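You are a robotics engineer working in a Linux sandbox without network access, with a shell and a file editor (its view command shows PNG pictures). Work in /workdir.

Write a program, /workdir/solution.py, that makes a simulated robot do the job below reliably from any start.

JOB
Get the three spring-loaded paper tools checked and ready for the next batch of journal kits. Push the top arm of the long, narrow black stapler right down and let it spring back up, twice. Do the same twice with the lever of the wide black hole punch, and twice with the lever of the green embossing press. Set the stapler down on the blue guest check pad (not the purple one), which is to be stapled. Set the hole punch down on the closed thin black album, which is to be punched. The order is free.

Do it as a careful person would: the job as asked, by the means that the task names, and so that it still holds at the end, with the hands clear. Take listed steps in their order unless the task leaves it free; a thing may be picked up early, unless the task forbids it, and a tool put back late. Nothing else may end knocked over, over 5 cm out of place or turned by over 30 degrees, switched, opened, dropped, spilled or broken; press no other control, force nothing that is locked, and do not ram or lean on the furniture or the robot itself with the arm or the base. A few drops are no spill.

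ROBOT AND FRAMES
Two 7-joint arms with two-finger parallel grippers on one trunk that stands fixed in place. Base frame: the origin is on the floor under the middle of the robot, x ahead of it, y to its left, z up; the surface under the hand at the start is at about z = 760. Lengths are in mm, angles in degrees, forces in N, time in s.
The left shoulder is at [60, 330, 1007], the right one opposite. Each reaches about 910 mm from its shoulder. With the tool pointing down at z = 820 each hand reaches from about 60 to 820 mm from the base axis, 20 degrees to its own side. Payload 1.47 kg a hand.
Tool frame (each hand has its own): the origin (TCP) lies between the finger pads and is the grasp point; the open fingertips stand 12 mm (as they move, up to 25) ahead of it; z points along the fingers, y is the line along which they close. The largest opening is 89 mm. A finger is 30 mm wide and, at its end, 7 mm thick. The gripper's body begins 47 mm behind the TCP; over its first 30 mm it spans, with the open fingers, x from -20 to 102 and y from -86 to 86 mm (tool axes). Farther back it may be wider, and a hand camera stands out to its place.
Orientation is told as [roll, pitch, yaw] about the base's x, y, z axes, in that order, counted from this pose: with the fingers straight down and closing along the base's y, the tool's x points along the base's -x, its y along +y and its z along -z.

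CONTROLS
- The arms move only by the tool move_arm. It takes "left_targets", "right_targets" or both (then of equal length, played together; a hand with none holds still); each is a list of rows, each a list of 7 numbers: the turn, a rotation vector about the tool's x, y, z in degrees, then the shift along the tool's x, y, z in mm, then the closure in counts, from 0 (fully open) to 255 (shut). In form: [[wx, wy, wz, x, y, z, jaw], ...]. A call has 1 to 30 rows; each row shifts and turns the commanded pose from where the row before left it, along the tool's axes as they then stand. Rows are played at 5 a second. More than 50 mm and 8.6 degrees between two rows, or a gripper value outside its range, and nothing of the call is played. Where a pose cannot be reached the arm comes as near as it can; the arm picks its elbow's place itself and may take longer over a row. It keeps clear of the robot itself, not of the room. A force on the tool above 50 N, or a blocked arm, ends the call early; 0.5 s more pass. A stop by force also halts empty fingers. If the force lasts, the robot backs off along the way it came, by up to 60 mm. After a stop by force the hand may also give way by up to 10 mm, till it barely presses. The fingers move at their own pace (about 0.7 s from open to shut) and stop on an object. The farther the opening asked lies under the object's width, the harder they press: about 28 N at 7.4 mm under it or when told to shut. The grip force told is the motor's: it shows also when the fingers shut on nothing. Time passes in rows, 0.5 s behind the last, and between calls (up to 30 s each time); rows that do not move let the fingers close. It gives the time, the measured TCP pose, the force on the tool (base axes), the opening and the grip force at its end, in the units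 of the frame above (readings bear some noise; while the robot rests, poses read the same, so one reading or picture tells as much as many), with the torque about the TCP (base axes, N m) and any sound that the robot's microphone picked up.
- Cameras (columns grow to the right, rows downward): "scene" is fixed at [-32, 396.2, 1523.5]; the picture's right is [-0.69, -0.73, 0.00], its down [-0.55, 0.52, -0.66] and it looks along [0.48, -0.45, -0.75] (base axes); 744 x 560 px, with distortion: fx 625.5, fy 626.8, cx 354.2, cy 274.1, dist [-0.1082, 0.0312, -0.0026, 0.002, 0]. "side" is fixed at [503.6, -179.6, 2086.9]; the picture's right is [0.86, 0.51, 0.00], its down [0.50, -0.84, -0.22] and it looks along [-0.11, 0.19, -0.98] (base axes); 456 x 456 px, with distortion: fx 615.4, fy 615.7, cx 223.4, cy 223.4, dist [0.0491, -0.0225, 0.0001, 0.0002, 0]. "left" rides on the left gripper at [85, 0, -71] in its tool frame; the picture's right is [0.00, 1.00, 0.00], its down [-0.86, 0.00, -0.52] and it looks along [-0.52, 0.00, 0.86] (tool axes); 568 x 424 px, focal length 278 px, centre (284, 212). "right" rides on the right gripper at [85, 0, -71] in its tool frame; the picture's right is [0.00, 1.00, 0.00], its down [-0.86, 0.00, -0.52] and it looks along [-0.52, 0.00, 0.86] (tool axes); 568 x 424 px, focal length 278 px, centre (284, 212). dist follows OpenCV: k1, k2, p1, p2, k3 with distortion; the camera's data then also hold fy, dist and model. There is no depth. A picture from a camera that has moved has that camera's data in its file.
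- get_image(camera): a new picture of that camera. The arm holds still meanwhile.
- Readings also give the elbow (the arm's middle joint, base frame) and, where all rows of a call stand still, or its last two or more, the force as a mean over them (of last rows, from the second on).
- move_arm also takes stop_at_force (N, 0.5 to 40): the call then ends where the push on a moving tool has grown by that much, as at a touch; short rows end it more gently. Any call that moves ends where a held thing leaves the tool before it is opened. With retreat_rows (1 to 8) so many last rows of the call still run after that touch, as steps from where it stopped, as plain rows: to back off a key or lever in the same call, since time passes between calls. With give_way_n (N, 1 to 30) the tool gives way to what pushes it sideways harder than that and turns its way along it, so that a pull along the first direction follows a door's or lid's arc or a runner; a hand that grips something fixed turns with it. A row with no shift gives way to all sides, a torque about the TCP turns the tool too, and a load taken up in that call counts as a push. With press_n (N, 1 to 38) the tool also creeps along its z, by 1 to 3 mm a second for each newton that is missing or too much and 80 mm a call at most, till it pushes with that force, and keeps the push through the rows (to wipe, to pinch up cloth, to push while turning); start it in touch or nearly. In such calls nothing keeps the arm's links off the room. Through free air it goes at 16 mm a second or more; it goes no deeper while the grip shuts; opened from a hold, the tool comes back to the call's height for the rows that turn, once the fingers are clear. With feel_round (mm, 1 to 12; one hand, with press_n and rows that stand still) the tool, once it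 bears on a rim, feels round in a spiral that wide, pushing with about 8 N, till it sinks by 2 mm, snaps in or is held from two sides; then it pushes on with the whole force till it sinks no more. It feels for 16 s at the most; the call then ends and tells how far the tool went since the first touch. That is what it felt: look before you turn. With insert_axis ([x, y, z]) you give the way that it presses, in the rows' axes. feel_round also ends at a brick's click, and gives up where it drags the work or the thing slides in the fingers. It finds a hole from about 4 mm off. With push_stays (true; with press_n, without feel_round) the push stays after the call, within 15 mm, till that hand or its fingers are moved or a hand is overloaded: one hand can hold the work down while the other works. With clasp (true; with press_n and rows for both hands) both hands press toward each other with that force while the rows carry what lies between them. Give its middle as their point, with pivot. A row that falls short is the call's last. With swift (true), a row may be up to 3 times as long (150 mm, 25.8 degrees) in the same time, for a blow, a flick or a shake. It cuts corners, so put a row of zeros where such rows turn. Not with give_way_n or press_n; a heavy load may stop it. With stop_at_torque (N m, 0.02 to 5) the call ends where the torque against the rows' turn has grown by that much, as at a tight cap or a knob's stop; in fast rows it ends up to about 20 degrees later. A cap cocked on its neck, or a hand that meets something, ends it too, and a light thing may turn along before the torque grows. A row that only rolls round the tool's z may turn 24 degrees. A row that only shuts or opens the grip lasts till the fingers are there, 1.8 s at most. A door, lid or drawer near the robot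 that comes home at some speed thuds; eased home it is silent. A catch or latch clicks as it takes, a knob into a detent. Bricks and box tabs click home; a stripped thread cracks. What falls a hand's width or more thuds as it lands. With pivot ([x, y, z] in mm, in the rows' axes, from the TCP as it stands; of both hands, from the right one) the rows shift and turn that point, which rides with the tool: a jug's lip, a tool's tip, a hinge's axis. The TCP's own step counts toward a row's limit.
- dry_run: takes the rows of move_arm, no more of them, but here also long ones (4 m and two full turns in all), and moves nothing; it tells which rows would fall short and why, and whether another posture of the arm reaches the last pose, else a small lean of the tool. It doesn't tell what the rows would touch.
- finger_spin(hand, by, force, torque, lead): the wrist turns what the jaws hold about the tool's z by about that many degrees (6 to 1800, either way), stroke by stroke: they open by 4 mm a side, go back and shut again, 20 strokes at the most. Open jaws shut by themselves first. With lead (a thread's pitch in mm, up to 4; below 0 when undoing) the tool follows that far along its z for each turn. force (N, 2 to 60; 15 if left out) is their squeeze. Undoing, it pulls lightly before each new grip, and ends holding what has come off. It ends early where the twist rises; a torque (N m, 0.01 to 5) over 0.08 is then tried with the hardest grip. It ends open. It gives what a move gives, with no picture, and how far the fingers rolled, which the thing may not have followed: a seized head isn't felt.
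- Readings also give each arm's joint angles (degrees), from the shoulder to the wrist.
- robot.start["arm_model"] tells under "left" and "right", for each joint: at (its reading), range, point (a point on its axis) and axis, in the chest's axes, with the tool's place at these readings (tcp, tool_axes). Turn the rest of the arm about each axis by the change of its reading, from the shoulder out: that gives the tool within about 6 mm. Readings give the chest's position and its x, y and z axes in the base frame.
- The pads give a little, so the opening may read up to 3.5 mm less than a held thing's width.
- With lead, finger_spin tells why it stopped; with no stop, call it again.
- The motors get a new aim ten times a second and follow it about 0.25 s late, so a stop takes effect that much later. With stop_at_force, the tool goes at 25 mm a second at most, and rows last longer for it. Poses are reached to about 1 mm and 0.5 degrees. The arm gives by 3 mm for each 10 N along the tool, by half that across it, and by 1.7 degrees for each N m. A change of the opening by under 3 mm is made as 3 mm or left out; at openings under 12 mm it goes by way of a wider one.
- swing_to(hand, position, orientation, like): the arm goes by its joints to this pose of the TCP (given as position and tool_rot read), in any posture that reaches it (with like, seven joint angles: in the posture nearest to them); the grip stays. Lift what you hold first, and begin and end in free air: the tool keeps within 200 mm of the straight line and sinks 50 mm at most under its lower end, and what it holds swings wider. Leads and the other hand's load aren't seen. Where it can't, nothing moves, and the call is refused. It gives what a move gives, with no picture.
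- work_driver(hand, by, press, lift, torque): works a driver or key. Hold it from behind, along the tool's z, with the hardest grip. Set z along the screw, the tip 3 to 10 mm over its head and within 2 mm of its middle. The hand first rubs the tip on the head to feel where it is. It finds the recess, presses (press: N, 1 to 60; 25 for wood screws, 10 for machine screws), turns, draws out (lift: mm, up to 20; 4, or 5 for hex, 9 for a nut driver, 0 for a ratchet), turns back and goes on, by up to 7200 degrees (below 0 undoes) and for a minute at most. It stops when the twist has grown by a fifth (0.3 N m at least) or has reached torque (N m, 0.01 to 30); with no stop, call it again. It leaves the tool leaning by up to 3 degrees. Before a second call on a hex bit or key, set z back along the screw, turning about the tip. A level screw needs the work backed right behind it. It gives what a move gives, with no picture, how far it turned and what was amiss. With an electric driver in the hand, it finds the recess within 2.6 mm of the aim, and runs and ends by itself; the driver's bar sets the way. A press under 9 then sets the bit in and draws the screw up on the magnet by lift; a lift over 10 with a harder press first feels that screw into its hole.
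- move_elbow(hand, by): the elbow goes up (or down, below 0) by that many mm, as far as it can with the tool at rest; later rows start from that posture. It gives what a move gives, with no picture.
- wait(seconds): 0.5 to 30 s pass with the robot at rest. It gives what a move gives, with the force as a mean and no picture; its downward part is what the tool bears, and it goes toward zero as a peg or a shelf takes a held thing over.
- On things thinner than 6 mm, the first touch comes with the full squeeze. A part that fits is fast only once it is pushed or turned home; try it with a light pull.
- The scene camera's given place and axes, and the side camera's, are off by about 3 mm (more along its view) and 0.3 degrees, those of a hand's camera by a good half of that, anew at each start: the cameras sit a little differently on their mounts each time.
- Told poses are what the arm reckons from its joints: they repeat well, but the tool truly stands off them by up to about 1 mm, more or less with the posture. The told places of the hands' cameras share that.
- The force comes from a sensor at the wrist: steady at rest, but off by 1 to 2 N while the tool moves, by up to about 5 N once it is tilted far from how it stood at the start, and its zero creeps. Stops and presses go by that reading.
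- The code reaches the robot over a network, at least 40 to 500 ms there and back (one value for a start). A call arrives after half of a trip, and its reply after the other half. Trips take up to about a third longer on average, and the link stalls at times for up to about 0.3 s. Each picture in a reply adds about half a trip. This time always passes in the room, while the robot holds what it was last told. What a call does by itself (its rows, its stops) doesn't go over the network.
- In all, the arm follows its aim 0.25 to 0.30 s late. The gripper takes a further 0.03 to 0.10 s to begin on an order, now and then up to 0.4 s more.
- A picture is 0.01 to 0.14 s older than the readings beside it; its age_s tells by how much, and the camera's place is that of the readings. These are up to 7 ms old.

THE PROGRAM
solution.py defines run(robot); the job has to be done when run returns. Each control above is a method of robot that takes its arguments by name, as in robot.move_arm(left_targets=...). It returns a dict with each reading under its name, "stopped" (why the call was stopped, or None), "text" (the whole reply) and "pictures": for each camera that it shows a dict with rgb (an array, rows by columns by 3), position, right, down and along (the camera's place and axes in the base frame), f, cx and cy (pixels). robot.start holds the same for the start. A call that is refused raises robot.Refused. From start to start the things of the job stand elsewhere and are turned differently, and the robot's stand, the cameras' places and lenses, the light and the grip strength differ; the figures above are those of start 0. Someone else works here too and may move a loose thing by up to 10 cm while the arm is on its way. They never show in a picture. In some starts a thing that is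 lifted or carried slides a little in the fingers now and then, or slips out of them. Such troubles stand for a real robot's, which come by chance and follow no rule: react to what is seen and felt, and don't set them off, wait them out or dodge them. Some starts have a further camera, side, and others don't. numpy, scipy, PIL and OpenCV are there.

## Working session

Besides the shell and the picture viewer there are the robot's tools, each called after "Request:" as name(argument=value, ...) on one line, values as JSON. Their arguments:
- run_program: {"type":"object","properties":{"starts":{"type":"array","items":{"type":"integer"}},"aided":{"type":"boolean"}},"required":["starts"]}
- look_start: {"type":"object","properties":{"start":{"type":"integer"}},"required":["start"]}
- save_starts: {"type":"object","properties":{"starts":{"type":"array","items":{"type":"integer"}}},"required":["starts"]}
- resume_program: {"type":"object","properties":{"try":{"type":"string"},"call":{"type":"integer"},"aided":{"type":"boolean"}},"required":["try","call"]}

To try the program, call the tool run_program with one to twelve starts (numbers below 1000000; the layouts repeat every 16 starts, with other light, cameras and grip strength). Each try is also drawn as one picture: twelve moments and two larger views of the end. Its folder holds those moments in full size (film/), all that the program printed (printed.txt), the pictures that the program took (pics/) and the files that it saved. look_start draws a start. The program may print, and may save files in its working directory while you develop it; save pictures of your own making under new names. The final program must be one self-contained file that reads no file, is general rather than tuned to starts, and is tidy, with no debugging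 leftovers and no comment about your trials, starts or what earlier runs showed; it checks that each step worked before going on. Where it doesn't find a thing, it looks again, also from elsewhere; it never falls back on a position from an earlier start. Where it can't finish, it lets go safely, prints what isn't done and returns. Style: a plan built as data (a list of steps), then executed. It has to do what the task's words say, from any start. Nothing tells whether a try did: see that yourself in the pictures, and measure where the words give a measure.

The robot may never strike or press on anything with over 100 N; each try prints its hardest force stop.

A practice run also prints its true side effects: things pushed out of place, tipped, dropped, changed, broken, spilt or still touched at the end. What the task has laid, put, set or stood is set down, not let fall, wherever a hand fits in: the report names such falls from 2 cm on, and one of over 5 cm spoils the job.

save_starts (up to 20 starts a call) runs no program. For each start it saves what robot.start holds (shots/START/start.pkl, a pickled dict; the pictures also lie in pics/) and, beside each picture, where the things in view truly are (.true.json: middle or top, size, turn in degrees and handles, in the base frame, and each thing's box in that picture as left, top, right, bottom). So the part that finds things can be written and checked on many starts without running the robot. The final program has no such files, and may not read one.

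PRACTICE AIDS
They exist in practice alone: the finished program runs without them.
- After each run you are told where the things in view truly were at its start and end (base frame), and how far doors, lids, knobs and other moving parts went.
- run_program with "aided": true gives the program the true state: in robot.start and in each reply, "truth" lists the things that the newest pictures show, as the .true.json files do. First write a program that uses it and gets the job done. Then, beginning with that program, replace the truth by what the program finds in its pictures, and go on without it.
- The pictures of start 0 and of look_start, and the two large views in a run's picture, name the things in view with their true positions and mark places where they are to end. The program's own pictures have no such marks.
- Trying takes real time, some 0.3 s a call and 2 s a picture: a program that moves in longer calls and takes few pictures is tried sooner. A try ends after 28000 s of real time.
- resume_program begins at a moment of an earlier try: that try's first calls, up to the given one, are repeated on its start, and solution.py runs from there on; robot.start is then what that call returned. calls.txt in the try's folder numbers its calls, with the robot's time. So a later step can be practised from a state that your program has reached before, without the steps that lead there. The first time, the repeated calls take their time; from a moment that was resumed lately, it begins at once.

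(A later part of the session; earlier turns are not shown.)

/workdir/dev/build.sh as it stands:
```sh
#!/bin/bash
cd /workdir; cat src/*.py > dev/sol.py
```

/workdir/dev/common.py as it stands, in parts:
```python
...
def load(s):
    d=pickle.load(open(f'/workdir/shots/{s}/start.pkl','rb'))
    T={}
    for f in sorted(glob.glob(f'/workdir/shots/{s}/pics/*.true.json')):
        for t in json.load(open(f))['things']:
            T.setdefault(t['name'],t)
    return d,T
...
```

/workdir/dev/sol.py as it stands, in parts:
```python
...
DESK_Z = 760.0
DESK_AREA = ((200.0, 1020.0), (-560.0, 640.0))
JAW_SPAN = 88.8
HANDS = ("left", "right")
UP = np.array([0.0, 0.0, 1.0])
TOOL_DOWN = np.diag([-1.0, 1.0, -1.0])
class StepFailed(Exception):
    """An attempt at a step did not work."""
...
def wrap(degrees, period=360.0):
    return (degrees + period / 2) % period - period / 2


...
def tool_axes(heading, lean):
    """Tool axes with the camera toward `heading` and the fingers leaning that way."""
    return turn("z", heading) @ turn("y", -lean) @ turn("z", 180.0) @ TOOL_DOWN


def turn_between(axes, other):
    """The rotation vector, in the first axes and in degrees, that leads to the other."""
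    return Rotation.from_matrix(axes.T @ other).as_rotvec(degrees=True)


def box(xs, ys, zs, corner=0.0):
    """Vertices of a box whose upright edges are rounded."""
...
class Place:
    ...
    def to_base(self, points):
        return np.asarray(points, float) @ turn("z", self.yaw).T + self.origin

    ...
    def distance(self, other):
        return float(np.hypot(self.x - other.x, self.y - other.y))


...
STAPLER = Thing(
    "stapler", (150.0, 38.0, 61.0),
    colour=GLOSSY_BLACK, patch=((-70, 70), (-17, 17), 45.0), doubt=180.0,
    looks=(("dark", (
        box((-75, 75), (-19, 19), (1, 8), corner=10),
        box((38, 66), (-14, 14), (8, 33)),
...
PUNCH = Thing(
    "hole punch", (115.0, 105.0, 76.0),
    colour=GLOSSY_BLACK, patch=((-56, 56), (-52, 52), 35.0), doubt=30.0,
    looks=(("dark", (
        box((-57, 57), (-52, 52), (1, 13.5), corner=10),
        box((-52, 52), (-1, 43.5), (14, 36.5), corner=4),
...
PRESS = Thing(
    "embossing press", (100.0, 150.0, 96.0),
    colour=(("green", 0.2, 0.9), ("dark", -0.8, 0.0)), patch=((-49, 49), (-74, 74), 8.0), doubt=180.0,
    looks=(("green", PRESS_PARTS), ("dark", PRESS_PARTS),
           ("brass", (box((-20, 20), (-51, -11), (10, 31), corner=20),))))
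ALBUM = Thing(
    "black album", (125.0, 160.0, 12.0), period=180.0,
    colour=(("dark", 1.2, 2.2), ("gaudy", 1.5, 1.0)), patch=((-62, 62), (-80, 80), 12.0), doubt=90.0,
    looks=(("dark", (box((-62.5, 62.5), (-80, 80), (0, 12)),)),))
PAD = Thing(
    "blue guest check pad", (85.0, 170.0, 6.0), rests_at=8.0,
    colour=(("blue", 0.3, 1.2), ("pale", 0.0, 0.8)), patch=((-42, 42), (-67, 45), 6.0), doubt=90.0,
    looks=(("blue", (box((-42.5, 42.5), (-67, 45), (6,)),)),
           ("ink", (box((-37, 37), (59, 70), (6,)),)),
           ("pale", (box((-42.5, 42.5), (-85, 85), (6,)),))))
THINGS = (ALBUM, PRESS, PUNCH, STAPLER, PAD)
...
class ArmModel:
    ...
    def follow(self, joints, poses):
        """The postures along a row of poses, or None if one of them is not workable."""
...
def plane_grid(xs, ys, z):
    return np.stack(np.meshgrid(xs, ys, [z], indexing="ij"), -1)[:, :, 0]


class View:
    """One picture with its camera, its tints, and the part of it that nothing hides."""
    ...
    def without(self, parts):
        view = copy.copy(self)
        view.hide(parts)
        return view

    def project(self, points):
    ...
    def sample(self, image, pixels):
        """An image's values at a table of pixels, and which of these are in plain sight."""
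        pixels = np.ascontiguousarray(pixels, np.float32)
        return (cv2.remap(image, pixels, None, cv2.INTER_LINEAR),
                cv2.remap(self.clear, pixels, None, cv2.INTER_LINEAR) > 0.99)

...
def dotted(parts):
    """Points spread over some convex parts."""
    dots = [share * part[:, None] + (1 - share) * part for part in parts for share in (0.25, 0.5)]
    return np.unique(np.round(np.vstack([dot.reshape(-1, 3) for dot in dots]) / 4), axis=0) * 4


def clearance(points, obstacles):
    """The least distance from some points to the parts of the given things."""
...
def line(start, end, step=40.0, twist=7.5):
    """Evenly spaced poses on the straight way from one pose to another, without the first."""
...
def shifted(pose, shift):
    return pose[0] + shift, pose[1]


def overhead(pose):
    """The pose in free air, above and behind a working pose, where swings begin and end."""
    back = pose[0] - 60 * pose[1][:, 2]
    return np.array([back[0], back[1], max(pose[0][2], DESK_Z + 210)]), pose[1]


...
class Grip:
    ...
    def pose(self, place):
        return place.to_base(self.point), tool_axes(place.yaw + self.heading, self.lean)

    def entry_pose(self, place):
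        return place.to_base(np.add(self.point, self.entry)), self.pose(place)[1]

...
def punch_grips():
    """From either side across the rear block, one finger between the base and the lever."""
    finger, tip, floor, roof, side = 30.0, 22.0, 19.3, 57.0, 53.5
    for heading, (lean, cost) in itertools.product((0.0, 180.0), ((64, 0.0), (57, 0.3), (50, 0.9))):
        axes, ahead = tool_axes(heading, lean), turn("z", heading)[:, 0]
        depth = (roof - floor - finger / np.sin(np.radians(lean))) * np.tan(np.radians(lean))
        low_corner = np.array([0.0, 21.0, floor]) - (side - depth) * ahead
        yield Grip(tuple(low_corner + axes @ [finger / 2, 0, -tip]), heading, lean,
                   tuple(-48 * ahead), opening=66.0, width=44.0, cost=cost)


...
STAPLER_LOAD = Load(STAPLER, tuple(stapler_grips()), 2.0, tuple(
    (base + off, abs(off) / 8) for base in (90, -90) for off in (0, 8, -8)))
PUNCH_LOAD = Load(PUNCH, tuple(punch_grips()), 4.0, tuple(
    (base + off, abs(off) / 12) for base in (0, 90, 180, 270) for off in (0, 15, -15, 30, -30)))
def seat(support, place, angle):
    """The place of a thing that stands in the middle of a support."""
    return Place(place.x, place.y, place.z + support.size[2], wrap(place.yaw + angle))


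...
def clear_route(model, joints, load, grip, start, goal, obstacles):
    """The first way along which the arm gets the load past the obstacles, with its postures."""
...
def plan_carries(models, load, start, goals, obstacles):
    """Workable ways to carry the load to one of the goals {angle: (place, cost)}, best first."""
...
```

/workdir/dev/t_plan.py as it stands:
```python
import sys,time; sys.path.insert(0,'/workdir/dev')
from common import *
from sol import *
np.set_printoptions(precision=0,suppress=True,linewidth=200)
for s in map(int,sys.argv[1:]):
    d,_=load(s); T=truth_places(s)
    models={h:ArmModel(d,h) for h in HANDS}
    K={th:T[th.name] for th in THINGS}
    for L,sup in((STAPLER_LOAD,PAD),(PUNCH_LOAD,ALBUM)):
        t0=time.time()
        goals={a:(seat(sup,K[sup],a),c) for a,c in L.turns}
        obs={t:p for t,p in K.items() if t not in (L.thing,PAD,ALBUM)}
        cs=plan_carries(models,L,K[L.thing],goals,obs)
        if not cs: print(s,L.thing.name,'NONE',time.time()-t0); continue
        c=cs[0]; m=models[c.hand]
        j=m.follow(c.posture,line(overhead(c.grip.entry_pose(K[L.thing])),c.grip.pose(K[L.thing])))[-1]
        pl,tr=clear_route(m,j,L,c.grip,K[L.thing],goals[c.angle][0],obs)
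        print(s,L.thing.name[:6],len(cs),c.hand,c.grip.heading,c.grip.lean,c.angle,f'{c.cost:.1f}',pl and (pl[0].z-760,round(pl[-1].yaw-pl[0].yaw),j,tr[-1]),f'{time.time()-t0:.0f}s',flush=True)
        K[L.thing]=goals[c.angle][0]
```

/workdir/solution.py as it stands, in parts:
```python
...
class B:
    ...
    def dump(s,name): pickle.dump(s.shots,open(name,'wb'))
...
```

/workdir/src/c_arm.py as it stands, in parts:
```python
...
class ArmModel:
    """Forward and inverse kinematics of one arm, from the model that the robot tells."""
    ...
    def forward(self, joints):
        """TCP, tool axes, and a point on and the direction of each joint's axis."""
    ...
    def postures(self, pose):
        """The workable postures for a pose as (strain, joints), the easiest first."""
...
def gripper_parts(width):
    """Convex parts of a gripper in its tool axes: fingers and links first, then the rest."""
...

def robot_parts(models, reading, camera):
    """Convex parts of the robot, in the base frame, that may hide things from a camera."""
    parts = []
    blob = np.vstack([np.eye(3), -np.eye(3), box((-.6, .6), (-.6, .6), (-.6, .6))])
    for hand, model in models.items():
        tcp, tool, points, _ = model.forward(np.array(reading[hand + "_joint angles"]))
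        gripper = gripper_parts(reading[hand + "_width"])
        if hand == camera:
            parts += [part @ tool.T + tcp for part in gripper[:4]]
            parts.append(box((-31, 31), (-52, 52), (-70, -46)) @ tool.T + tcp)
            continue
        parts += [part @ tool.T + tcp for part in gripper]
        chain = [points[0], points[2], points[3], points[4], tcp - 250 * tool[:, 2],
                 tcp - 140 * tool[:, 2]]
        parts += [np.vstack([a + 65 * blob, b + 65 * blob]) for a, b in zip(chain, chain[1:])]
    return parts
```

View /workdir/view/a.png

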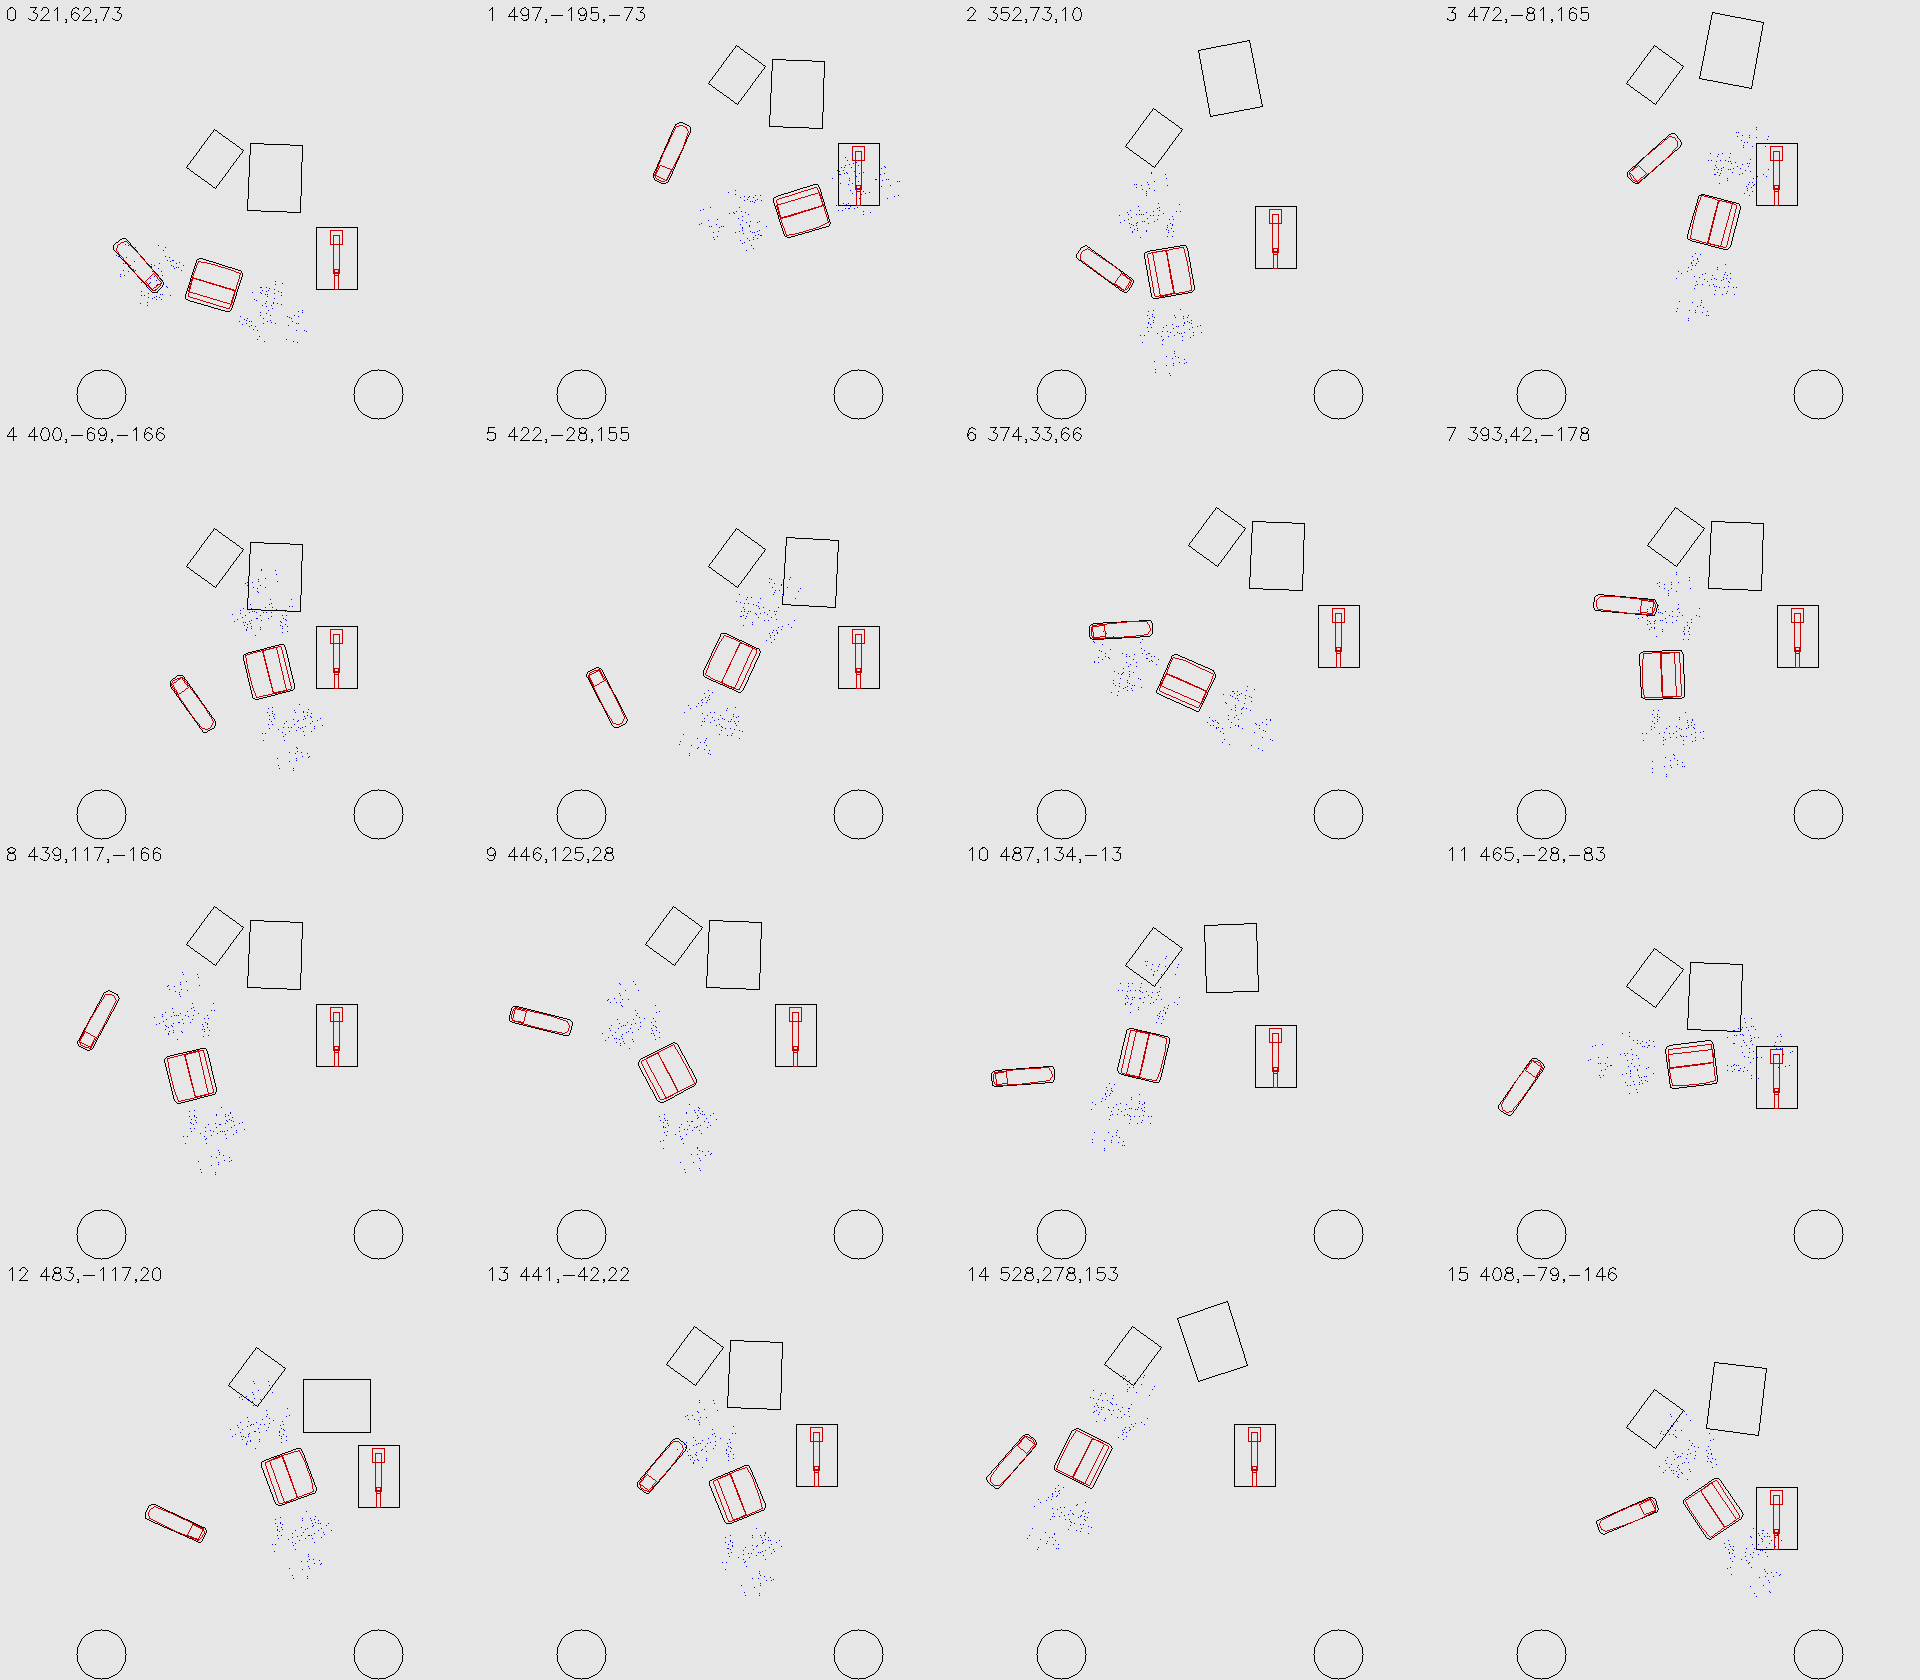

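```bash
cd /workdir; python3 - <<'E'
import re
p='src/e_plan.py'; s=open(p).read()
s=s.replace('''    back = pose[0] - 60 * pose[1][:, 2]
    return np.array([back[0], back[1], max(pose[0][2], DESK_Z + 210)]), pose[1]
''','''    return np.array([pose[0][0], pose[0][1], max(pose[0][2], DESK_Z + 220)]), pose[1]
''').replace("above and behind a working pose","above a working pose")
s=s.replace("((64, 0.0), (57, 0.3), (50, 0.9))","((64, 0.0), (57, 0.3), (50, 0.9), (46, 1.8))")
s=s.replace("tuple(-48 * ahead), opening=66.0","tuple(-(depth + finger * np.cos(np.radians(lean)) + 14) * ahead), opening=62.0")
open(p,'w').write(s)
E
dev/build.sh; cd dev; OMP_NUM_THREADS=1 python3 - <<'E'
from sol import *
for g in PUNCH_LOAD.grips: print(np.round(g.point,1),g.lean,np.round(g.entry,1))
E
(OMP_NUM_THREADS=1 python3 t_plan.py 2 4 7 > /tmp/a.txt &  OMP_NUM_THREADS=1 python3 t_plan.py 11 14 15 > /tmp/b.txt; wait); cat /tmp/a.txt /tmp/b.txt
```

```text
[-57.8  21.   42.4] 64 [-36.  -0.  -0.]
[-60.8  21.   43.9] 57 [-33.3  -0.   -0. ]
[-62.5  21.   44.9] 50 [-31.5  -0.   -0. ]
[-63.1  21.   45.4] 46 [-30.7  -0.   -0. ]
[57.8 21.  42.4] 64 [36. -0. -0.]
[60.8 21.  43.9] 57 [33.3 -0.  -0. ]
[62.5 21.  44.9] 50 [31.5 -0.  -0. ]
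[63.1 21.  45.4] 46 [30.7 -0.  -0. ]
2 staple 10 left 0.0 25 90 0.1 (34.0, 90, array([   9.,   -1.,   -3.,  149.,   29.,   49., -142.]), array([ 25.,  34.,  -5., 105.,  29.,  20., -40.])) 1s
2 hole p 7 left 180.0 50 255 4.9 (120.0, 166, array([  10.,   38.,   12.,   98.,   17.,   89., -155.]), array([ 67.,  75., -52.,  70.,  39.,  13.,  24.])) 3s
4 staple 9 left 180.0 25 -90 0.1 (34.0, 109, array([  32.,    3.,   -5.,  144.,   30.,   49., -140.]), array([ 33.,  37., -10., 100.,  30.,  21., -35.])) 1s
4 hole p 6 left 180.0 57 90 1.2 (32.0, -16, array([ 68.,  31.,   9., 117., -74.,  67., 143.]), array([ 56.,  37., -10., 104., -96.,  34., 133.])) 1s
7 staple 4 left 180.0 25 -90 0.1 (34.0, -121, array([ 29.,  33.,   2., 100., -27.,  61., 132.]), array([ 10.,  50.,  20.,  80., -19.,  28.,  -2.])) 1s
7 hole p 5 right 180.0 50 90 1.8 (32.0, -4, array([ 63.,  11.,   5., 143., -91.,  45., 145.]), array([  26.,   23.,   -7.,  121., -129.,   18.,  146.])) 1s
11 staple 6 left 0.0 0 90 0.5 (34.0, -1, array([-15.,  -3.,   7., 152.,   1.,  31., -43.]), array([ 21.,  52.,   5.,  65.,  -4.,  63., -10.])) 1s
11 hole p 10 left 0.0 50 270 3.5 (32.0, 81, array([  21.,   19.,    2.,  131.,   91.,   41., -140.]), array([ 80.,  56., -36.,  86., 140., -23., -82.])) 3s
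14 staple 4 left 180.0 25 -90 0.2 (34.0, -175, array([ -9.,  27.,   3., 109., -22.,  64., 146.]), array([ -7.,  52.,  26.,  79., -16.,  31., -18.])) 1s
14 hole p 6 left 180.0 50 15 3.4 (32.0, -30, array([  6.,  26., -23., 163., -44., -62.,   3.]), array([-21.,  75.,  58.,  82., -47.,  13., -24.])) 2s
15 staple 3 left 0.0 0 90 0.3 (34.0, 31, array([ 26.,   3.,   6., 145.,  -0.,  32., -35.]), array([ 27.,  41.,  -1.,  84.,   1.,  55., -11.])) 1s
15 hole p 4 left 0.0 50 270 2.1 (32.0, 139, array([  24.,   49.,    5.,   79.,   39.,   82., -135.]), array([ 65.,  61., -21.,  65., 136., -29., -93.])) 1s
```

```bash
cd /workdir; python3 - <<'E'
p='src/c_arm.py'; s=open(p).read()
old=s[s.index("def robot_parts("):]
new='''def told_pose(reading, hand):
    rotation = Rotation.from_euler("xyz", reading[hand + "_tool_rot"], degrees=True)
    return np.array(reading[hand + "_position"], float), rotation.as_matrix() @ TOOL_DOWN


def robot_parts(models, reading, camera):
    """Convex parts of the robot, in the base frame, that may hide things from a camera."""
    parts = []
    blob = np.vstack([np.eye(3), -np.eye(3), box((-.6, .6), (-.6, .6), (-.6, .6))])
    for hand, model in models.items():
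        tcp, tool = told_pose(reading, hand)
        gripper = gripper_parts(reading[hand + "_width"])
        if hand == camera:
            parts += [part @ tool.T + tcp for part in gripper[:4]]
            parts.append(box((-31, 31), (-52, 52), (-70, -46)) @ tool.T + tcp)
            continue
        parts += [part @ tool.T + tcp for part in gripper]
        points = model.forward(np.array(reading[hand + "_joint angles"]))[2]
        chain = [points[0], points[2], points[3], points[4], tcp - 250 * tool[:, 2],
                 tcp - 140 * tool[:, 2]]
        parts += [np.vstack([a + 65 * blob, b + 65 * blob]) for a, b in zip(chain, chain[1:])]
    return parts


'''
s=s.replace(old,new); open(p,'w').write(s)
E
dev/build.sh; cd dev; cat > t_park.py <<'E'
import sys; sys.path.insert(0,'/workdir/dev')
from common import *
from sol import *
np.set_printoptions(precision=0,suppress=True,linewidth=200)
d,_=load(0); models={h:ArmModel(d,h) for h in HANDS}
grid=plane_grid(np.arange(250.,950,10),np.arange(-400.,520,10),780.)
def R2rpy(R): return Rotation.from_matrix(R@TOOL_DOWN).as_euler('xyz',degrees=True)
for P,h,l in [((330,480,1150),-60,50),((300,520,1150),-40,50),((380,480,1150),-60,50),((380,520,1100),-60,50),((400,450,1150),-30,45),((300,480,1200),-30,50),((250,560,1150),-40,45),((430,220,1130),0,31),((430,260,1130),-10,35),((400,330,1130),-20,40)]:
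    r=dict(d); out=[]
    for hand,sg in (('left',1),('right',-1)):
        pose=(np.array(P,float)*[1,sg,1],tool_axes(h*sg,l))
        ps=models[hand].postures(pose)
        if not ps: out.append(None); continue
        st,q=ps[0]; r[hand+'_joint angles']=q; r[hand+'_position']=pose[0]; r[hand+'_tool_rot']=R2rpy(pose[1])
        pts=models[hand].forward(q)[2]
        out.append((round(st,1),q,pts[3],pts[4]))
    vis=[]
    for c in ('scene','side'):
        v0=View(d['pictures'][c]); v=View(d['pictures'][c],robot_parts(models,r,c))
        vis.append(round(v.sample(v.clear,v.project(grid))[1].sum()/v0.sample(v0.clear,v0.project(grid))[1].sum(),2))
    print(P,h,l,vis,out[0],out[1] and out[1][:2])
E
OMP_NUM_THREADS=1 python3 t_park.py; python3 - <<'E'
import sys; sys.path.insert(0,'/workdir/dev')
from common import *
for s in range(0,36,3):
    d,_=load(s); print(s,d['left_position'],d['right_position'],d['left_tool_rot'],d['chest position'],list(d['pictures']),np.round(d['pictures']['scene']['position']))
E
```

```text
(330, 480, 1150) -60 50 [np.float64(0.61), np.float64(1.0)] (0.1, array([ -56.,  -22.,   -6.,  118.,   41.,  109., -116.]), array([  22.,  283., 1298.]), array([ 187.,  591., 1335.])) (0.1, array([ -56.,  -22.,   -6.,  118.,   42.,  109., -116.]))
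(300, 520, 1150) -40 50 [np.float64(0.73), np.float64(1.0)] (0.1, array([ -61.,  -30.,  -10.,  126.,   42.,  101., -108.]), array([   4.,  247., 1287.]), array([ 120.,  577., 1326.])) (0.1, array([ -61.,  -30.,  -10.,  125.,   42.,  101., -108.]))
(380, 480, 1150) -60 50 [np.float64(0.61), np.float64(1.0)] (0.1, array([ -46.,  -17.,   -9.,  115.,   43.,  102., -112.]), array([  28.,  309., 1302.]), array([ 233.,  593., 1330.])) (0.1, array([ -46.,  -17.,   -9.,  115.,   43.,  102., -112.]))
(380, 520, 1100) -60 50 [np.float64(0.6), np.float64(1.0)] (0.1, array([ -54.,  -10.,   -4.,  116.,   43.,  100., -120.]), array([  56.,  331., 1305.]), array([ 241.,  630., 1288.])) (0.1, array([ -54.,  -10.,   -4.,  116.,   43.,  100., -120.]))
(400, 450, 1150) -30 45 [np.float64(0.6), np.float64(1.0)] (0.1, array([-42., -39.,  -2., 134.,  43.,  75., -81.]), array([ -48.,  237., 1268.]), array([ 204.,  476., 1317.])) (0.1, array([-42., -39.,  -2., 134.,  43.,  75., -81.]))
(300, 480, 1200) -30 50 [np.float64(0.69), np.float64(1.0)] (0.1, array([-61., -42.,  -8., 128.,  45.,  98., -92.]), array([ -24.,  195., 1259.]), array([  99.,  508., 1360.])) (0.1, array([-61., -42.,  -8., 128.,  45.,  98., -92.]))
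(250, 560, 1150) -40 45 [np.float64(0.65), np.float64(1.0)] (0.0, array([ -73.,  -24.,   -7.,  118.,   37.,  107., -115.]), array([  33.,  262., 1296.]), array([  90.,  605., 1347.])) (0.0, array([ -73.,  -24.,   -7.,  118.,   37.,  107., -115.]))
(430, 220, 1130) 0 31 [np.float64(0.4), np.float64(0.81)] (0.0, array([ -5., -43.,  19., 136.,   8.,  55.,  10.]), array([-103.,  300., 1254.]), array([ 239.,  233., 1303.])) (0.0, array([ -5., -43.,  19., 136.,   8.,  55.,  10.]))
(430, 260, 1130) -10 35 [np.float64(0.48), np.float64(0.85)] (0.0, array([ -4., -47.,  11., 142.,  13.,  50., -10.]), array([-119.,  308., 1243.]), array([ 228.,  282., 1289.])) (0.0, array([ -4., -47.,  11., 142.,  13.,  50., -10.]))
(400, 330, 1130) -20 40 [np.float64(0.55), np.float64(0.95)] (0.0, array([-18., -55.,   5., 147.,  30.,  57., -44.]), array([-140.,  260., 1216.]), array([ 193.,  349., 1284.])) (0.0, array([-18., -55.,   5., 147.,  30.,  57., -44.]))
0 [378.6, 266.5, 1067.1] [377.0, -106.0, 1096.8] [0.0, 0.0, 0.0] [-0.1, 0.1, 1007.0] ['scene', 'right', 'left', 'side'] [ -32.  396. 1524.]
3 [462.5, 653.5, 1064.7] [362.5, -147.5, 1132.0] [0.0, -0.1, 0.0] [0.1, 0.0, 1007.0] ['scene', 'right', 'left', 'side'] [1252.  404. 1724.]
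6 [448.6, 218.7, 1058.2] [415.3, -204.1, 1049.4] [0.0, 0.0, -0.1] [-0.0, 0.1, 1007.0] ['scene', 'right', 'left', 'side'] [ 980. -488. 1457.]
9 [366.7, 282.5, 1115.8] [378.0, -101.7, 1089.1] [0.0, 0.1, 0.1] [0.1, 0.1, 1007.0] ['scene', 'right', 'left', 'side'] [ 909.  570. 1615.]
12 [376.8, 106.8, 1074.9] [405.4, -222.8, 1045.2] [0.0, 0.0, -0.1] [-0.1, 0.1, 1006.9] ['scene', 'right', 'left', 'side'] [1107.  -61. 1581.]
15 [379.3, 97.3, 1060.7] [353.1, -168.8, 1129.0] [0.0, -0.1, -0.1] [-0.0, 0.2, 1006.9] ['scene', 'right', 'left', 'side'] [ 809.  462. 1563.]
18 [404.6, 225.2, 1039.5] [385.0, -72.1, 1119.8] [0.0, -0.1, 0.0] [0.1, -0.1, 1007.0] ['scene', 'right', 'left', 'side'] [1150.  -68. 1611.]
21 [373.2, 118.7, 1127.5] [434.3, -158.7, 1070.2] [-0.1, 0.0, 0.1] [-0.1, 0.0, 1006.9] ['scene', 'right', 'left', 'side'] [ 909.  237. 1674.]
24 [304.7, 647.4, 1103.2] [377.9, -102.7, 1114.9] [0.0, 0.0, -0.1] [-0.1, 0.1, 1006.9] ['scene', 'right', 'left', 'side'] [ 127.  605. 1734.]
27 [414.0, 208.6, 1085.0] [378.4, -100.3, 1091.6] [0.0, -0.1, 0.1] [-0.0, -0.2, 1007.1] ['scene', 'right', 'left', 'side'] [ 717.  883. 1867.]
30 [413.1, 339.1, 1034.4] [388.1, -52.2, 1076.8] [0.1, 0.0, -0.1] [0.1, 0.1, 1006.9] ['scene', 'right', 'left', 'side'] [ 807.  670. 1710.]
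33 [394.3, 550.6, 1107.6] [385.4, -255.7, 1088.9] [-0.1, 0.0, 0.1] [-0.1, -0.1, 1006.9] ['scene', 'right', 'left', 'side'] [ 943.  647. 1638.]
```

```bash
cd /workdir; cat > src/f_cell.py <<'E'
# ---------------------------------------------------------------- the robot in its room

SAFE_Z = DESK_Z + 125        # fingertips above this height pass over all the things
GIVE = 0.385                 # mm by which the arm gives for each newton
FOUND = 0.33                 # the least score that counts as a find

# Poses of the left hand as (position, heading, lean); the right hand takes their mirror images.
PARKED = ((300, 520, 1150), -40, 50)
LOOKOUTS = (((450, 190, 1110), 0, 35), ((560, 260, 1040), -25, 40), ((380, 170, 1030), 10, 20))


def side_pose(hand, position, heading, lean):
    side = 1 if hand == "left" else -1
    return np.array(position, float) * [1, side, 1], tool_axes(side * heading, lean)


class Cell:
    """The robot, its newest readings, and what is known of the things on the desk."""

    def __init__(self, robot):
        self.robot, self.reading = robot, robot.start
        self.models = {hand: ArmModel(robot.start, hand) for hand in HANDS}
        self.fixed_cameras = [name for name in robot.start["pictures"] if name not in HANDS]
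        self.aims = {hand: self.pose(hand) for hand in HANDS}
        self.openings = dict.fromkeys(HANDS, JAW_SPAN)
        self.places = {}
        self.strokes = dict.fromkeys(THINGS, 0)

    def pose(self, hand):
        return told_pose(self.reading, hand)

    def joints(self, hand):
        return np.array(self.reading[hand + "_joint angles"], float)

    def push(self, hand):
        """The force with which the hand presses down."""
        return self.reading[hand + "_ft_force"][2]

    def width(self, hand):
        return self.reading[hand + "_width"]

    def rows(self, hand, poses):
        closure = int(round(255 * (1 - self.openings[hand] / JAW_SPAN)))
        poses = [self.aims[hand], *poses]
        return [[*map(float, turn_between(a[1], b[1])), *map(float, a[1].T @ (b[0] - a[0])), closure]
                for a, b in zip(poses, poses[1:])]

    def reaches(self, hand, poses):
        reply = self.robot.dry_run(**{hand + "_targets": self.rows(hand, poses)})
        return hand + " hand would fall short" not in reply

    def move(self, hand, corners, guard=None, step=40.0, rest=0):
        """Go straight from pose to pose, then rest for some rows; returns why it stopped, or None."""
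        poses = [self.aims[hand]]
        for corner in corners:
            poses += line(poses[-1], corner, step)
        poses = poses[1:] + [poses[-1]] * rest
        options = {"stop_at_force": guard} if guard else {}
        for first in range(0, len(poses), 30):
            batch = poses[first:first + 30]
            self.reading = self.robot.move_arm(**{hand + "_targets": self.rows(hand, batch)}, **options)
            lag = np.linalg.norm(self.pose(hand)[0] - batch[-1][0])
            allowed = 4 + GIVE * np.linalg.norm(self.reading[hand + "_ft_force"])
            stopped = self.reading["stopped"] or ("the arm fell short" if lag > allowed else None)
            self.aims[hand] = self.pose(hand) if stopped else batch[-1]
            if stopped:
                return stopped
        return None

    def go(self, hand, corners, **options):
        """A move that has to run to its end."""
        stopped = self.move(hand, corners, **options)
        if stopped:
            raise StepFailed(f"the {hand} hand was stopped: {stopped}")

    def set_jaws(self, hand, opening):
        self.openings[hand] = opening
        self.move(hand, [], rest=3)

    def rise(self, hand):
        """Go straight up into free air."""
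        above = overhead(self.aims[hand])
        if above[0][2] - self.aims[hand][0][2] > 5:
            self.move(hand, [above], step=25.0)

    def swing(self, hand, pose, posture):
        self.rise(hand)
        orientation = Rotation.from_matrix(pose[1] @ TOOL_DOWN).as_euler("xyz", degrees=True)
        try:
            self.reading = self.robot.swing_to(hand=hand, position=pose[0].tolist(),
                                               orientation=orientation.tolist(), like=posture.tolist())
        except self.robot.Refused as refusal:
            raise StepFailed(f"the {hand} arm cannot swing there: {refusal}") from None
        self.aims[hand] = self.pose(hand)
        if self.reading["stopped"]:
            raise StepFailed(f"the {hand} arm was stopped: {self.reading['stopped']}")

    def station(self, hand, where):
        """Bring a hand to one of its standing poses in free air."""
        pose = side_pose(hand, *where)
        if np.linalg.norm(self.pose(hand)[0] - pose[0]) > 10:
            self.swing(hand, pose, self.models[hand].postures(pose)[0][1])

    def park(self, but=None):
        for hand in HANDS:
            if hand != but:
                self.station(hand, PARKED)

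    def views(self, cameras):
        return [View(self.robot.get_image(camera=camera)["pictures"][camera],
                     robot_parts(self.models, self.reading, camera)) for camera in cameras]

    def obstacles(self, thing):
        """The other tall things with their places."""
        return {other: place for other, place in self.places.items()
                if other is not thing and other.size[2] > 30}

    def find(self, thing, views, near=None):
        """Look for a thing near a place or on the whole desk, and note where it is."""
        covers = [part for other, place in self.places.items()
                  if other not in (thing, PAD) and (other is not ALBUM or thing is not PAD)
                  for part in other.parts(place)]
        views = [view.without(covers) for view in views]
        area = [(middle - 130, middle + 130) for middle in (near.x, near.y)] if near else DESK_AREA
        sightings = search(thing, views, area, DESK_Z + thing.rests_at, [near] if near else [])
        if not sightings or sightings[0].score < FOUND:
            return False
        self.places[thing] = sightings[0].place
        return True

    def survey(self, things):
        """Look over the whole desk, from more and more lookouts, until the things are found."""
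        views = []
        for thing in things:
            self.places.pop(thing, None)
        for lookout in LOOKOUTS:
            for hand in HANDS:
                self.station(hand, lookout)
            views += self.views(HANDS)
            if lookout is LOOKOUTS[0]:
                self.park()
                views += self.views([*self.fixed_cameras, *HANDS])
            if all([thing in self.places or self.find(thing, views) for thing in THINGS]):
                return
        missing = [thing.name for thing in things if thing not in self.places]
        if missing:
            raise StepFailed("cannot find the " + " and the ".join(missing))

    def locate(self, *things):
        """With the hands parked, bring the places of all things up to date; these must be found."""
        self.park()
        views = self.views([*self.fixed_cameras, *HANDS])
        for thing in list(self.places):
            if not self.find(thing, views, self.places[thing]) and thing in things:
                del self.places[thing]
        missing = [thing for thing in things if thing not in self.places]
        if missing:
            self.survey(missing)

    def look_closely(self, hand, thing):
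        """The thing's exact place from the hand's camera; fails if it is no longer there."""
        before = self.places[thing]
        if not self.find(thing, self.views([hand]), before):
            raise StepFailed(f"the {thing.name} is not to be seen from above")
        place = self.places[thing]
        if place.distance(before) > 20 or abs(wrap(place.yaw - before.yaw)) > 12:
            raise StepFailed(f"the {thing.name} is not where it was seen")
        return place


E
cat > src/g_steps.py <<'E'
# ---------------------------------------------------------------- working a lever

@dataclass(frozen=True, eq=False)
class Lever:
    thing: Thing
    spot: tuple          # x and y, in the thing's axes, where the fingertips press
    across: float        # the heading that lays the fingertips across the lever
    top: float           # height of the spot at rest
    bottom: float        # height of the fingertips with the lever at its stop
    spring: float        # the spring's force there

    def pose(self, place, heading, height):
        """The pose that has the shut fingertips over the spot at this height."""
        return place.to_base([*self.spot, height + 24.0]), tool_axes(place.yaw + heading, 0.0)


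@dataclass(frozen=True)
class WorkLever:
    """Push a lever right down and let it spring back, so many times."""
    lever: Lever
    times: int

    def __str__(self):
        return f"work the lever of the {self.lever.thing.name} {self.times} times"

    def attempt(self, cell, number):
        lever, thing = self.lever, self.lever.thing
        if cell.strokes[thing] >= self.times:
            return
        cell.locate(thing)
        hand, heading, posture = self.choose(cell, number)
        cell.set_jaws(hand, JAW_SPAN)
        cell.swing(hand, overhead(lever.pose(cell.places[thing], heading, 0.0)), posture)
        place = cell.look_closely(hand, thing)
        cell.openings[hand] = 0.0
        cell.go(hand, [lever.pose(place, heading, SAFE_Z - DESK_Z)], step=25.0)
        while cell.strokes[thing] < self.times:
            cell.go(hand, [lever.pose(place, heading, lever.top + 20)], guard=6.0)
            place = cell.look_closely(hand, thing)
            self.stroke(cell, hand, lambda height: lever.pose(place, heading, height))

    def choose(self, cell, number):
        """The hand, heading and posture for the strokes; later attempts also take other ones."""
        lever, place = self.lever, cell.places[self.lever.thing]
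        dots, choices = dotted(gripper_parts(0.0)), []
        for (hand, model), heading in itertools.product(cell.models.items(), (lever.across, lever.across + 180)):
            pose = lever.pose(place, heading, lever.bottom)
            crowded = clearance(dots @ pose[1].T + pose[0], cell.obstacles(lever.thing)) < 5
            for strain, joints in model.postures(pose)[:1]:
                track = model.follow(joints, line(pose, overhead(pose)))
                if track:
                    cost = strain + 5 * crowded + np.linalg.norm(pose[0] - model.shoulder) / 500
                    choices.append((cost, hand, heading, track[-1]))
        if not choices:
            raise StepFailed(f"no hand reaches the lever of the {lever.thing.name}")
        return sorted(choices, key=lambda choice: choice[0])[number // 2 % len(choices)][1:]

    def stroke(self, cell, hand, pose_at):
        """Press until the lever is felt at its stop, then feel it follow the fingers back up."""
        lever = self.lever
        free, floor = cell.push(hand), pose_at(0.0)[0][2]
        aim = lever.bottom - GIVE * (lever.spring + 8)
        cell.go(hand, [pose_at(lever.top + 12)], guard=6.0)
        for extra in (0.0, 3.0, 6.0):
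            cell.go(hand, [pose_at(aim - extra)], guard=lever.spring + 22, rest=3)
            at_stop = cell.push(hand) - free > lever.spring + 5
            if at_stop:
                break
        if not at_stop or abs(cell.pose(hand)[0][2] - floor - lever.bottom) > 6:
            raise StepFailed(f"the lever of the {lever.thing.name} was not felt at its stop")
        cell.go(hand, [pose_at(lever.top - 8)], step=8.0, rest=3)
        followed = cell.push(hand) - free > 0.8
        cell.go(hand, [pose_at(lever.top + 20)], step=10.0, rest=2)
        if not followed:
            raise StepFailed(f"the lever of the {lever.thing.name} did not spring back")
        cell.strokes[lever.thing] += 1


# ---------------------------------------------------------------- setting a thing on another

@dataclass(frozen=True)
class SetOn:
    """Carry a load to the middle of a support and set it down there."""
    load: Load
    support: Thing

    def __str__(self):
        return f"set the {self.load.thing.name} on the {self.support.name}"

    def attempt(self, cell, number):
        thing = self.load.thing
        cell.locate(thing, self.support)
        goals = {angle: (seat(self.support, cell.places[self.support], angle), cost)
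                 for angle, cost in self.load.turns}
        carries = plan_carries(cell.models, self.load, cell.places[thing], goals, cell.obstacles(thing))
        if not carries:
            raise StepFailed(f"no hand gets at the {thing.name} and on to the {self.support.name}")
        carry = carries[number // 2 % len(carries)]
        places = self.approach(cell, carry, goals[carry.angle][0])
        try:
            self.take(cell, carry)
            self.bring(cell, carry, places)
        finally:
            self.let_go(cell, carry)

    def approach(self, cell, carry, goal):
        """Bring the open hand to where it enters the grip; returns the route for the load."""
        thing, hand, grip = self.load.thing, carry.hand, carry.grip
        cell.set_jaws(hand, grip.opening)
        cell.swing(hand, overhead(grip.entry_pose(cell.places[thing])), carry.posture)
        place = cell.look_closely(hand, thing)
        model = cell.models[hand]
        track = model.follow(cell.joints(hand), line(cell.pose(hand), grip.pose(place)))
        places = track and clear_route(model, track[-1], self.load, grip, place, goal, cell.obstacles(thing))[0]
        if not places or not cell.reaches(hand, [grip.entry_pose(place), grip.pose(place), *map(
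                grip.pose, places[::4] + [places[-1], goal]), grip.entry_pose(goal)]):
            raise StepFailed(f"the {hand} arm does not get the {thing.name} to its place")
        entry = grip.entry_pose(place)
        cell.go(hand, [shifted(entry, max(SAFE_Z + 25 - entry[0][2], 0) * UP)], step=25.0)
        place = cell.look_closely(hand, thing)
        cell.go(hand, [grip.entry_pose(place)], guard=6.0)
        cell.look_closely(hand, thing)
        return places

    def take(self, cell, carry):
        """Close the fingers on the load and lift it a little, checking its width and weight."""
        thing, hand, grip = self.load.thing, carry.hand, carry.grip
        place = cell.places[thing]
        cell.go(hand, [grip.entry_pose(place), grip.pose(place)], guard=7.0, rest=3)
        free = cell.push(hand)
        cell.set_jaws(hand, 0.0)
        if abs(cell.width(hand) - grip.width) > 6:
            raise StepFailed(f"the fingers did not close on the {thing.name}")
        cell.go(hand, [shifted(grip.pose(place), 10 * UP)], step=5.0, rest=3)
        if free - cell.push(hand) < 0.4 * self.load.weight:
            raise StepFailed(f"the {thing.name} did not come up with the hand")

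    def bring(self, cell, carry, places):
        """Carry the load along its route and lower it onto the support, wherever that is now."""
        hand, grip = carry.hand, carry.grip
        cell.go(hand, [grip.pose(place) for place in places], guard=8.0, rest=3)
        if abs(cell.width(hand) - grip.width) > 8:
            raise StepFailed(f"the {self.load.thing.name} slipped out of the fingers")
        goal = seat(self.support, cell.places[self.support], carry.angle)
        self.lower(cell, carry, goal.z)
        cell.places[self.load.thing] = goal

    def lower(self, cell, carry, level):
        """Lower the load until what lies at this level bears its weight."""
        hand, weight = carry.hand, self.load.weight
        hanging, seated = cell.push(hand), level + carry.grip.point[2]
        cell.move(hand, [shifted(cell.aims[hand], (seated + 3 - cell.aims[hand][0][2]) * UP)],
                  guard=weight + 8, rest=3)
        for _ in range(20):
            borne, height = cell.push(hand) - hanging, cell.pose(hand)[0][2] - seated
            if borne > weight + (1.0 if height < 1.5 else 10.0):
                return
            cell.move(hand, [shifted(cell.aims[hand], -(1.5 if borne < 1 else 1.0) * UP)], rest=3)

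    def let_go(self, cell, carry):
        """Open the hand and take it back out the way it came in."""
        hand, grip = carry.hand, carry.grip
        cell.set_jaws(hand, grip.opening)
        tcp, tool = cell.aims[hand]
        way_out = tool @ tool_axes(grip.heading, grip.lean).T @ grip.entry
        cell.move(hand, [(tcp + 1.2 * way_out, tool)], guard=8.0)


# ---------------------------------------------------------------- the job

PLAN = [
    WorkLever(Lever(STAPLER, spot=(-55.0, 0.0), across=90.0, top=61.0, bottom=41.0, spring=4.0), times=2),
    WorkLever(Lever(PUNCH, spot=(0.0, -34.0), across=0.0, top=74.0, bottom=52.5, spring=14.0), times=2),
    WorkLever(Lever(PRESS, spot=(0.0, -57.0), across=0.0, top=94.0, bottom=66.5, spring=8.0), times=2),
    SetOn(STAPLER_LOAD, PAD),
    SetOn(PUNCH_LOAD, ALBUM),
]
ATTEMPTS = 3


def perform(cell, step):
    """Attempt a step until it has worked; returns the last trouble if it never did."""
    trouble = None
    for number in range(ATTEMPTS):
        try:
            step.attempt(cell, number)
            return None
        except (StepFailed, cell.robot.Refused) as failure:
            trouble = failure
            print(f"{step}: {trouble}")
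    return trouble


def run(robot):
    cell = Cell(robot)
    troubles = {step: perform(cell, step) for step in PLAN}
    cell.park()
    for step, trouble in troubles.items():
        print(f"NOT DONE: {step} ({trouble})" if trouble else f"done: {step}")
E
cat > dev/hook.py <<'E'


# ================= dev hook (not part of the final file)
import pickle as _pk, time as _tm
np.set_printoptions(precision=1, suppress=True, linewidth=200)
_LOG = []; _T = {}
def _note(rep):
    for t in rep.get('truth', None) or []:
        n = t['name']
        if n == 'guest check pad':
            if t['centre'][2] < 768: continue
            n = 'blue guest check pad'
        _T[n] = t
class _Spy:
    def __init__(s, r): s.r = r; s.start = r.start; s.Refused = r.Refused; s.last = r.start; _note(r.start)
    def __getattr__(s, name):
        f = getattr(s.r, name)
        def g(**kw):
            try: rep = f(**kw)
            except s.r.Refused as e:
                print('  REFUSED', name, e); raise
            _note(rep)
            if name == 'get_image':
                c = kw['camera']; rd = {k: v for k, v in s.last.items() if k not in ('pictures', 'truth', 'arm_model')}
                _LOG.append((c, rep['pictures'][c], rd, dict(_T)))
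            elif name == 'dry_run':
                if 'every row' not in rep['text']: print('  DRY', rep['text'][:400])
            else:
                s.last = rep
                h = kw.get('hand') or ('left' if 'left_targets' in kw else 'right')
                print(f"  {rep['time_s']:6.1f} {name[:5]} {h[0]} n={len(kw.get(h+'_targets', []))} p={np.array(rep[h+'_position'])} F={np.array(rep[h+'_ft_force'])} T={rep[h+'_wrist_torque']} w={rep[h+'_width']}", np.array(rep[h+'_joint angles']).round() if name == 'swing_to' else '', rep['stopped'] or '', rep.get('sound', '') or '')
            return rep
        return g
_search = search
def search(thing, views, area, z, *a, **k):
    r = _search(thing, views, area, z, *a, **k)
    t = _T.get(thing.name)
    if r:
        b = r[0]; p = b.place
        others = [q.score for q in r if q.place.distance(p) > 12 or abs(wrap(q.place.yaw - p.yaw, thing.period)) > 10]
        err = f"err {p.x-t['centre'][0]:.1f},{p.y-t['centre'][1]:.1f},{wrap(p.yaw-t['yaw'],thing.period):.1f}" if t else ''
        print(f"  see#{len(_LOG)} {thing.name[:9]} v{len(views)} ({p.x:.0f},{p.y:.0f},{p.z:.0f},{p.yaw:.0f}) {b.score:.2f}/{max(others+[0]):.2f} {err}")
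    else: print('  see', thing.name, 'none')
    return r
_run = run
def run(robot):
    try: _run(_Spy(robot))
    finally:
        _pk.dump(({k: v for k, v in robot.start.items() if k != 'pictures'}, _LOG), open('log.pkl', 'wb'))
E
cat > dev/build.sh <<'E'
#!/bin/bash
# build.sh: dev/sol.py (clean) and solution.py (clean + dev hook + optional extra file)
cd /workdir; cat src/*.py > dev/sol.py; cat dev/sol.py dev/hook.py $1 > solution.py
E
dev/build.sh; python3 -c "import solution" && wc -l dev/sol.py
```

```text
1061 dev/sol.py
```

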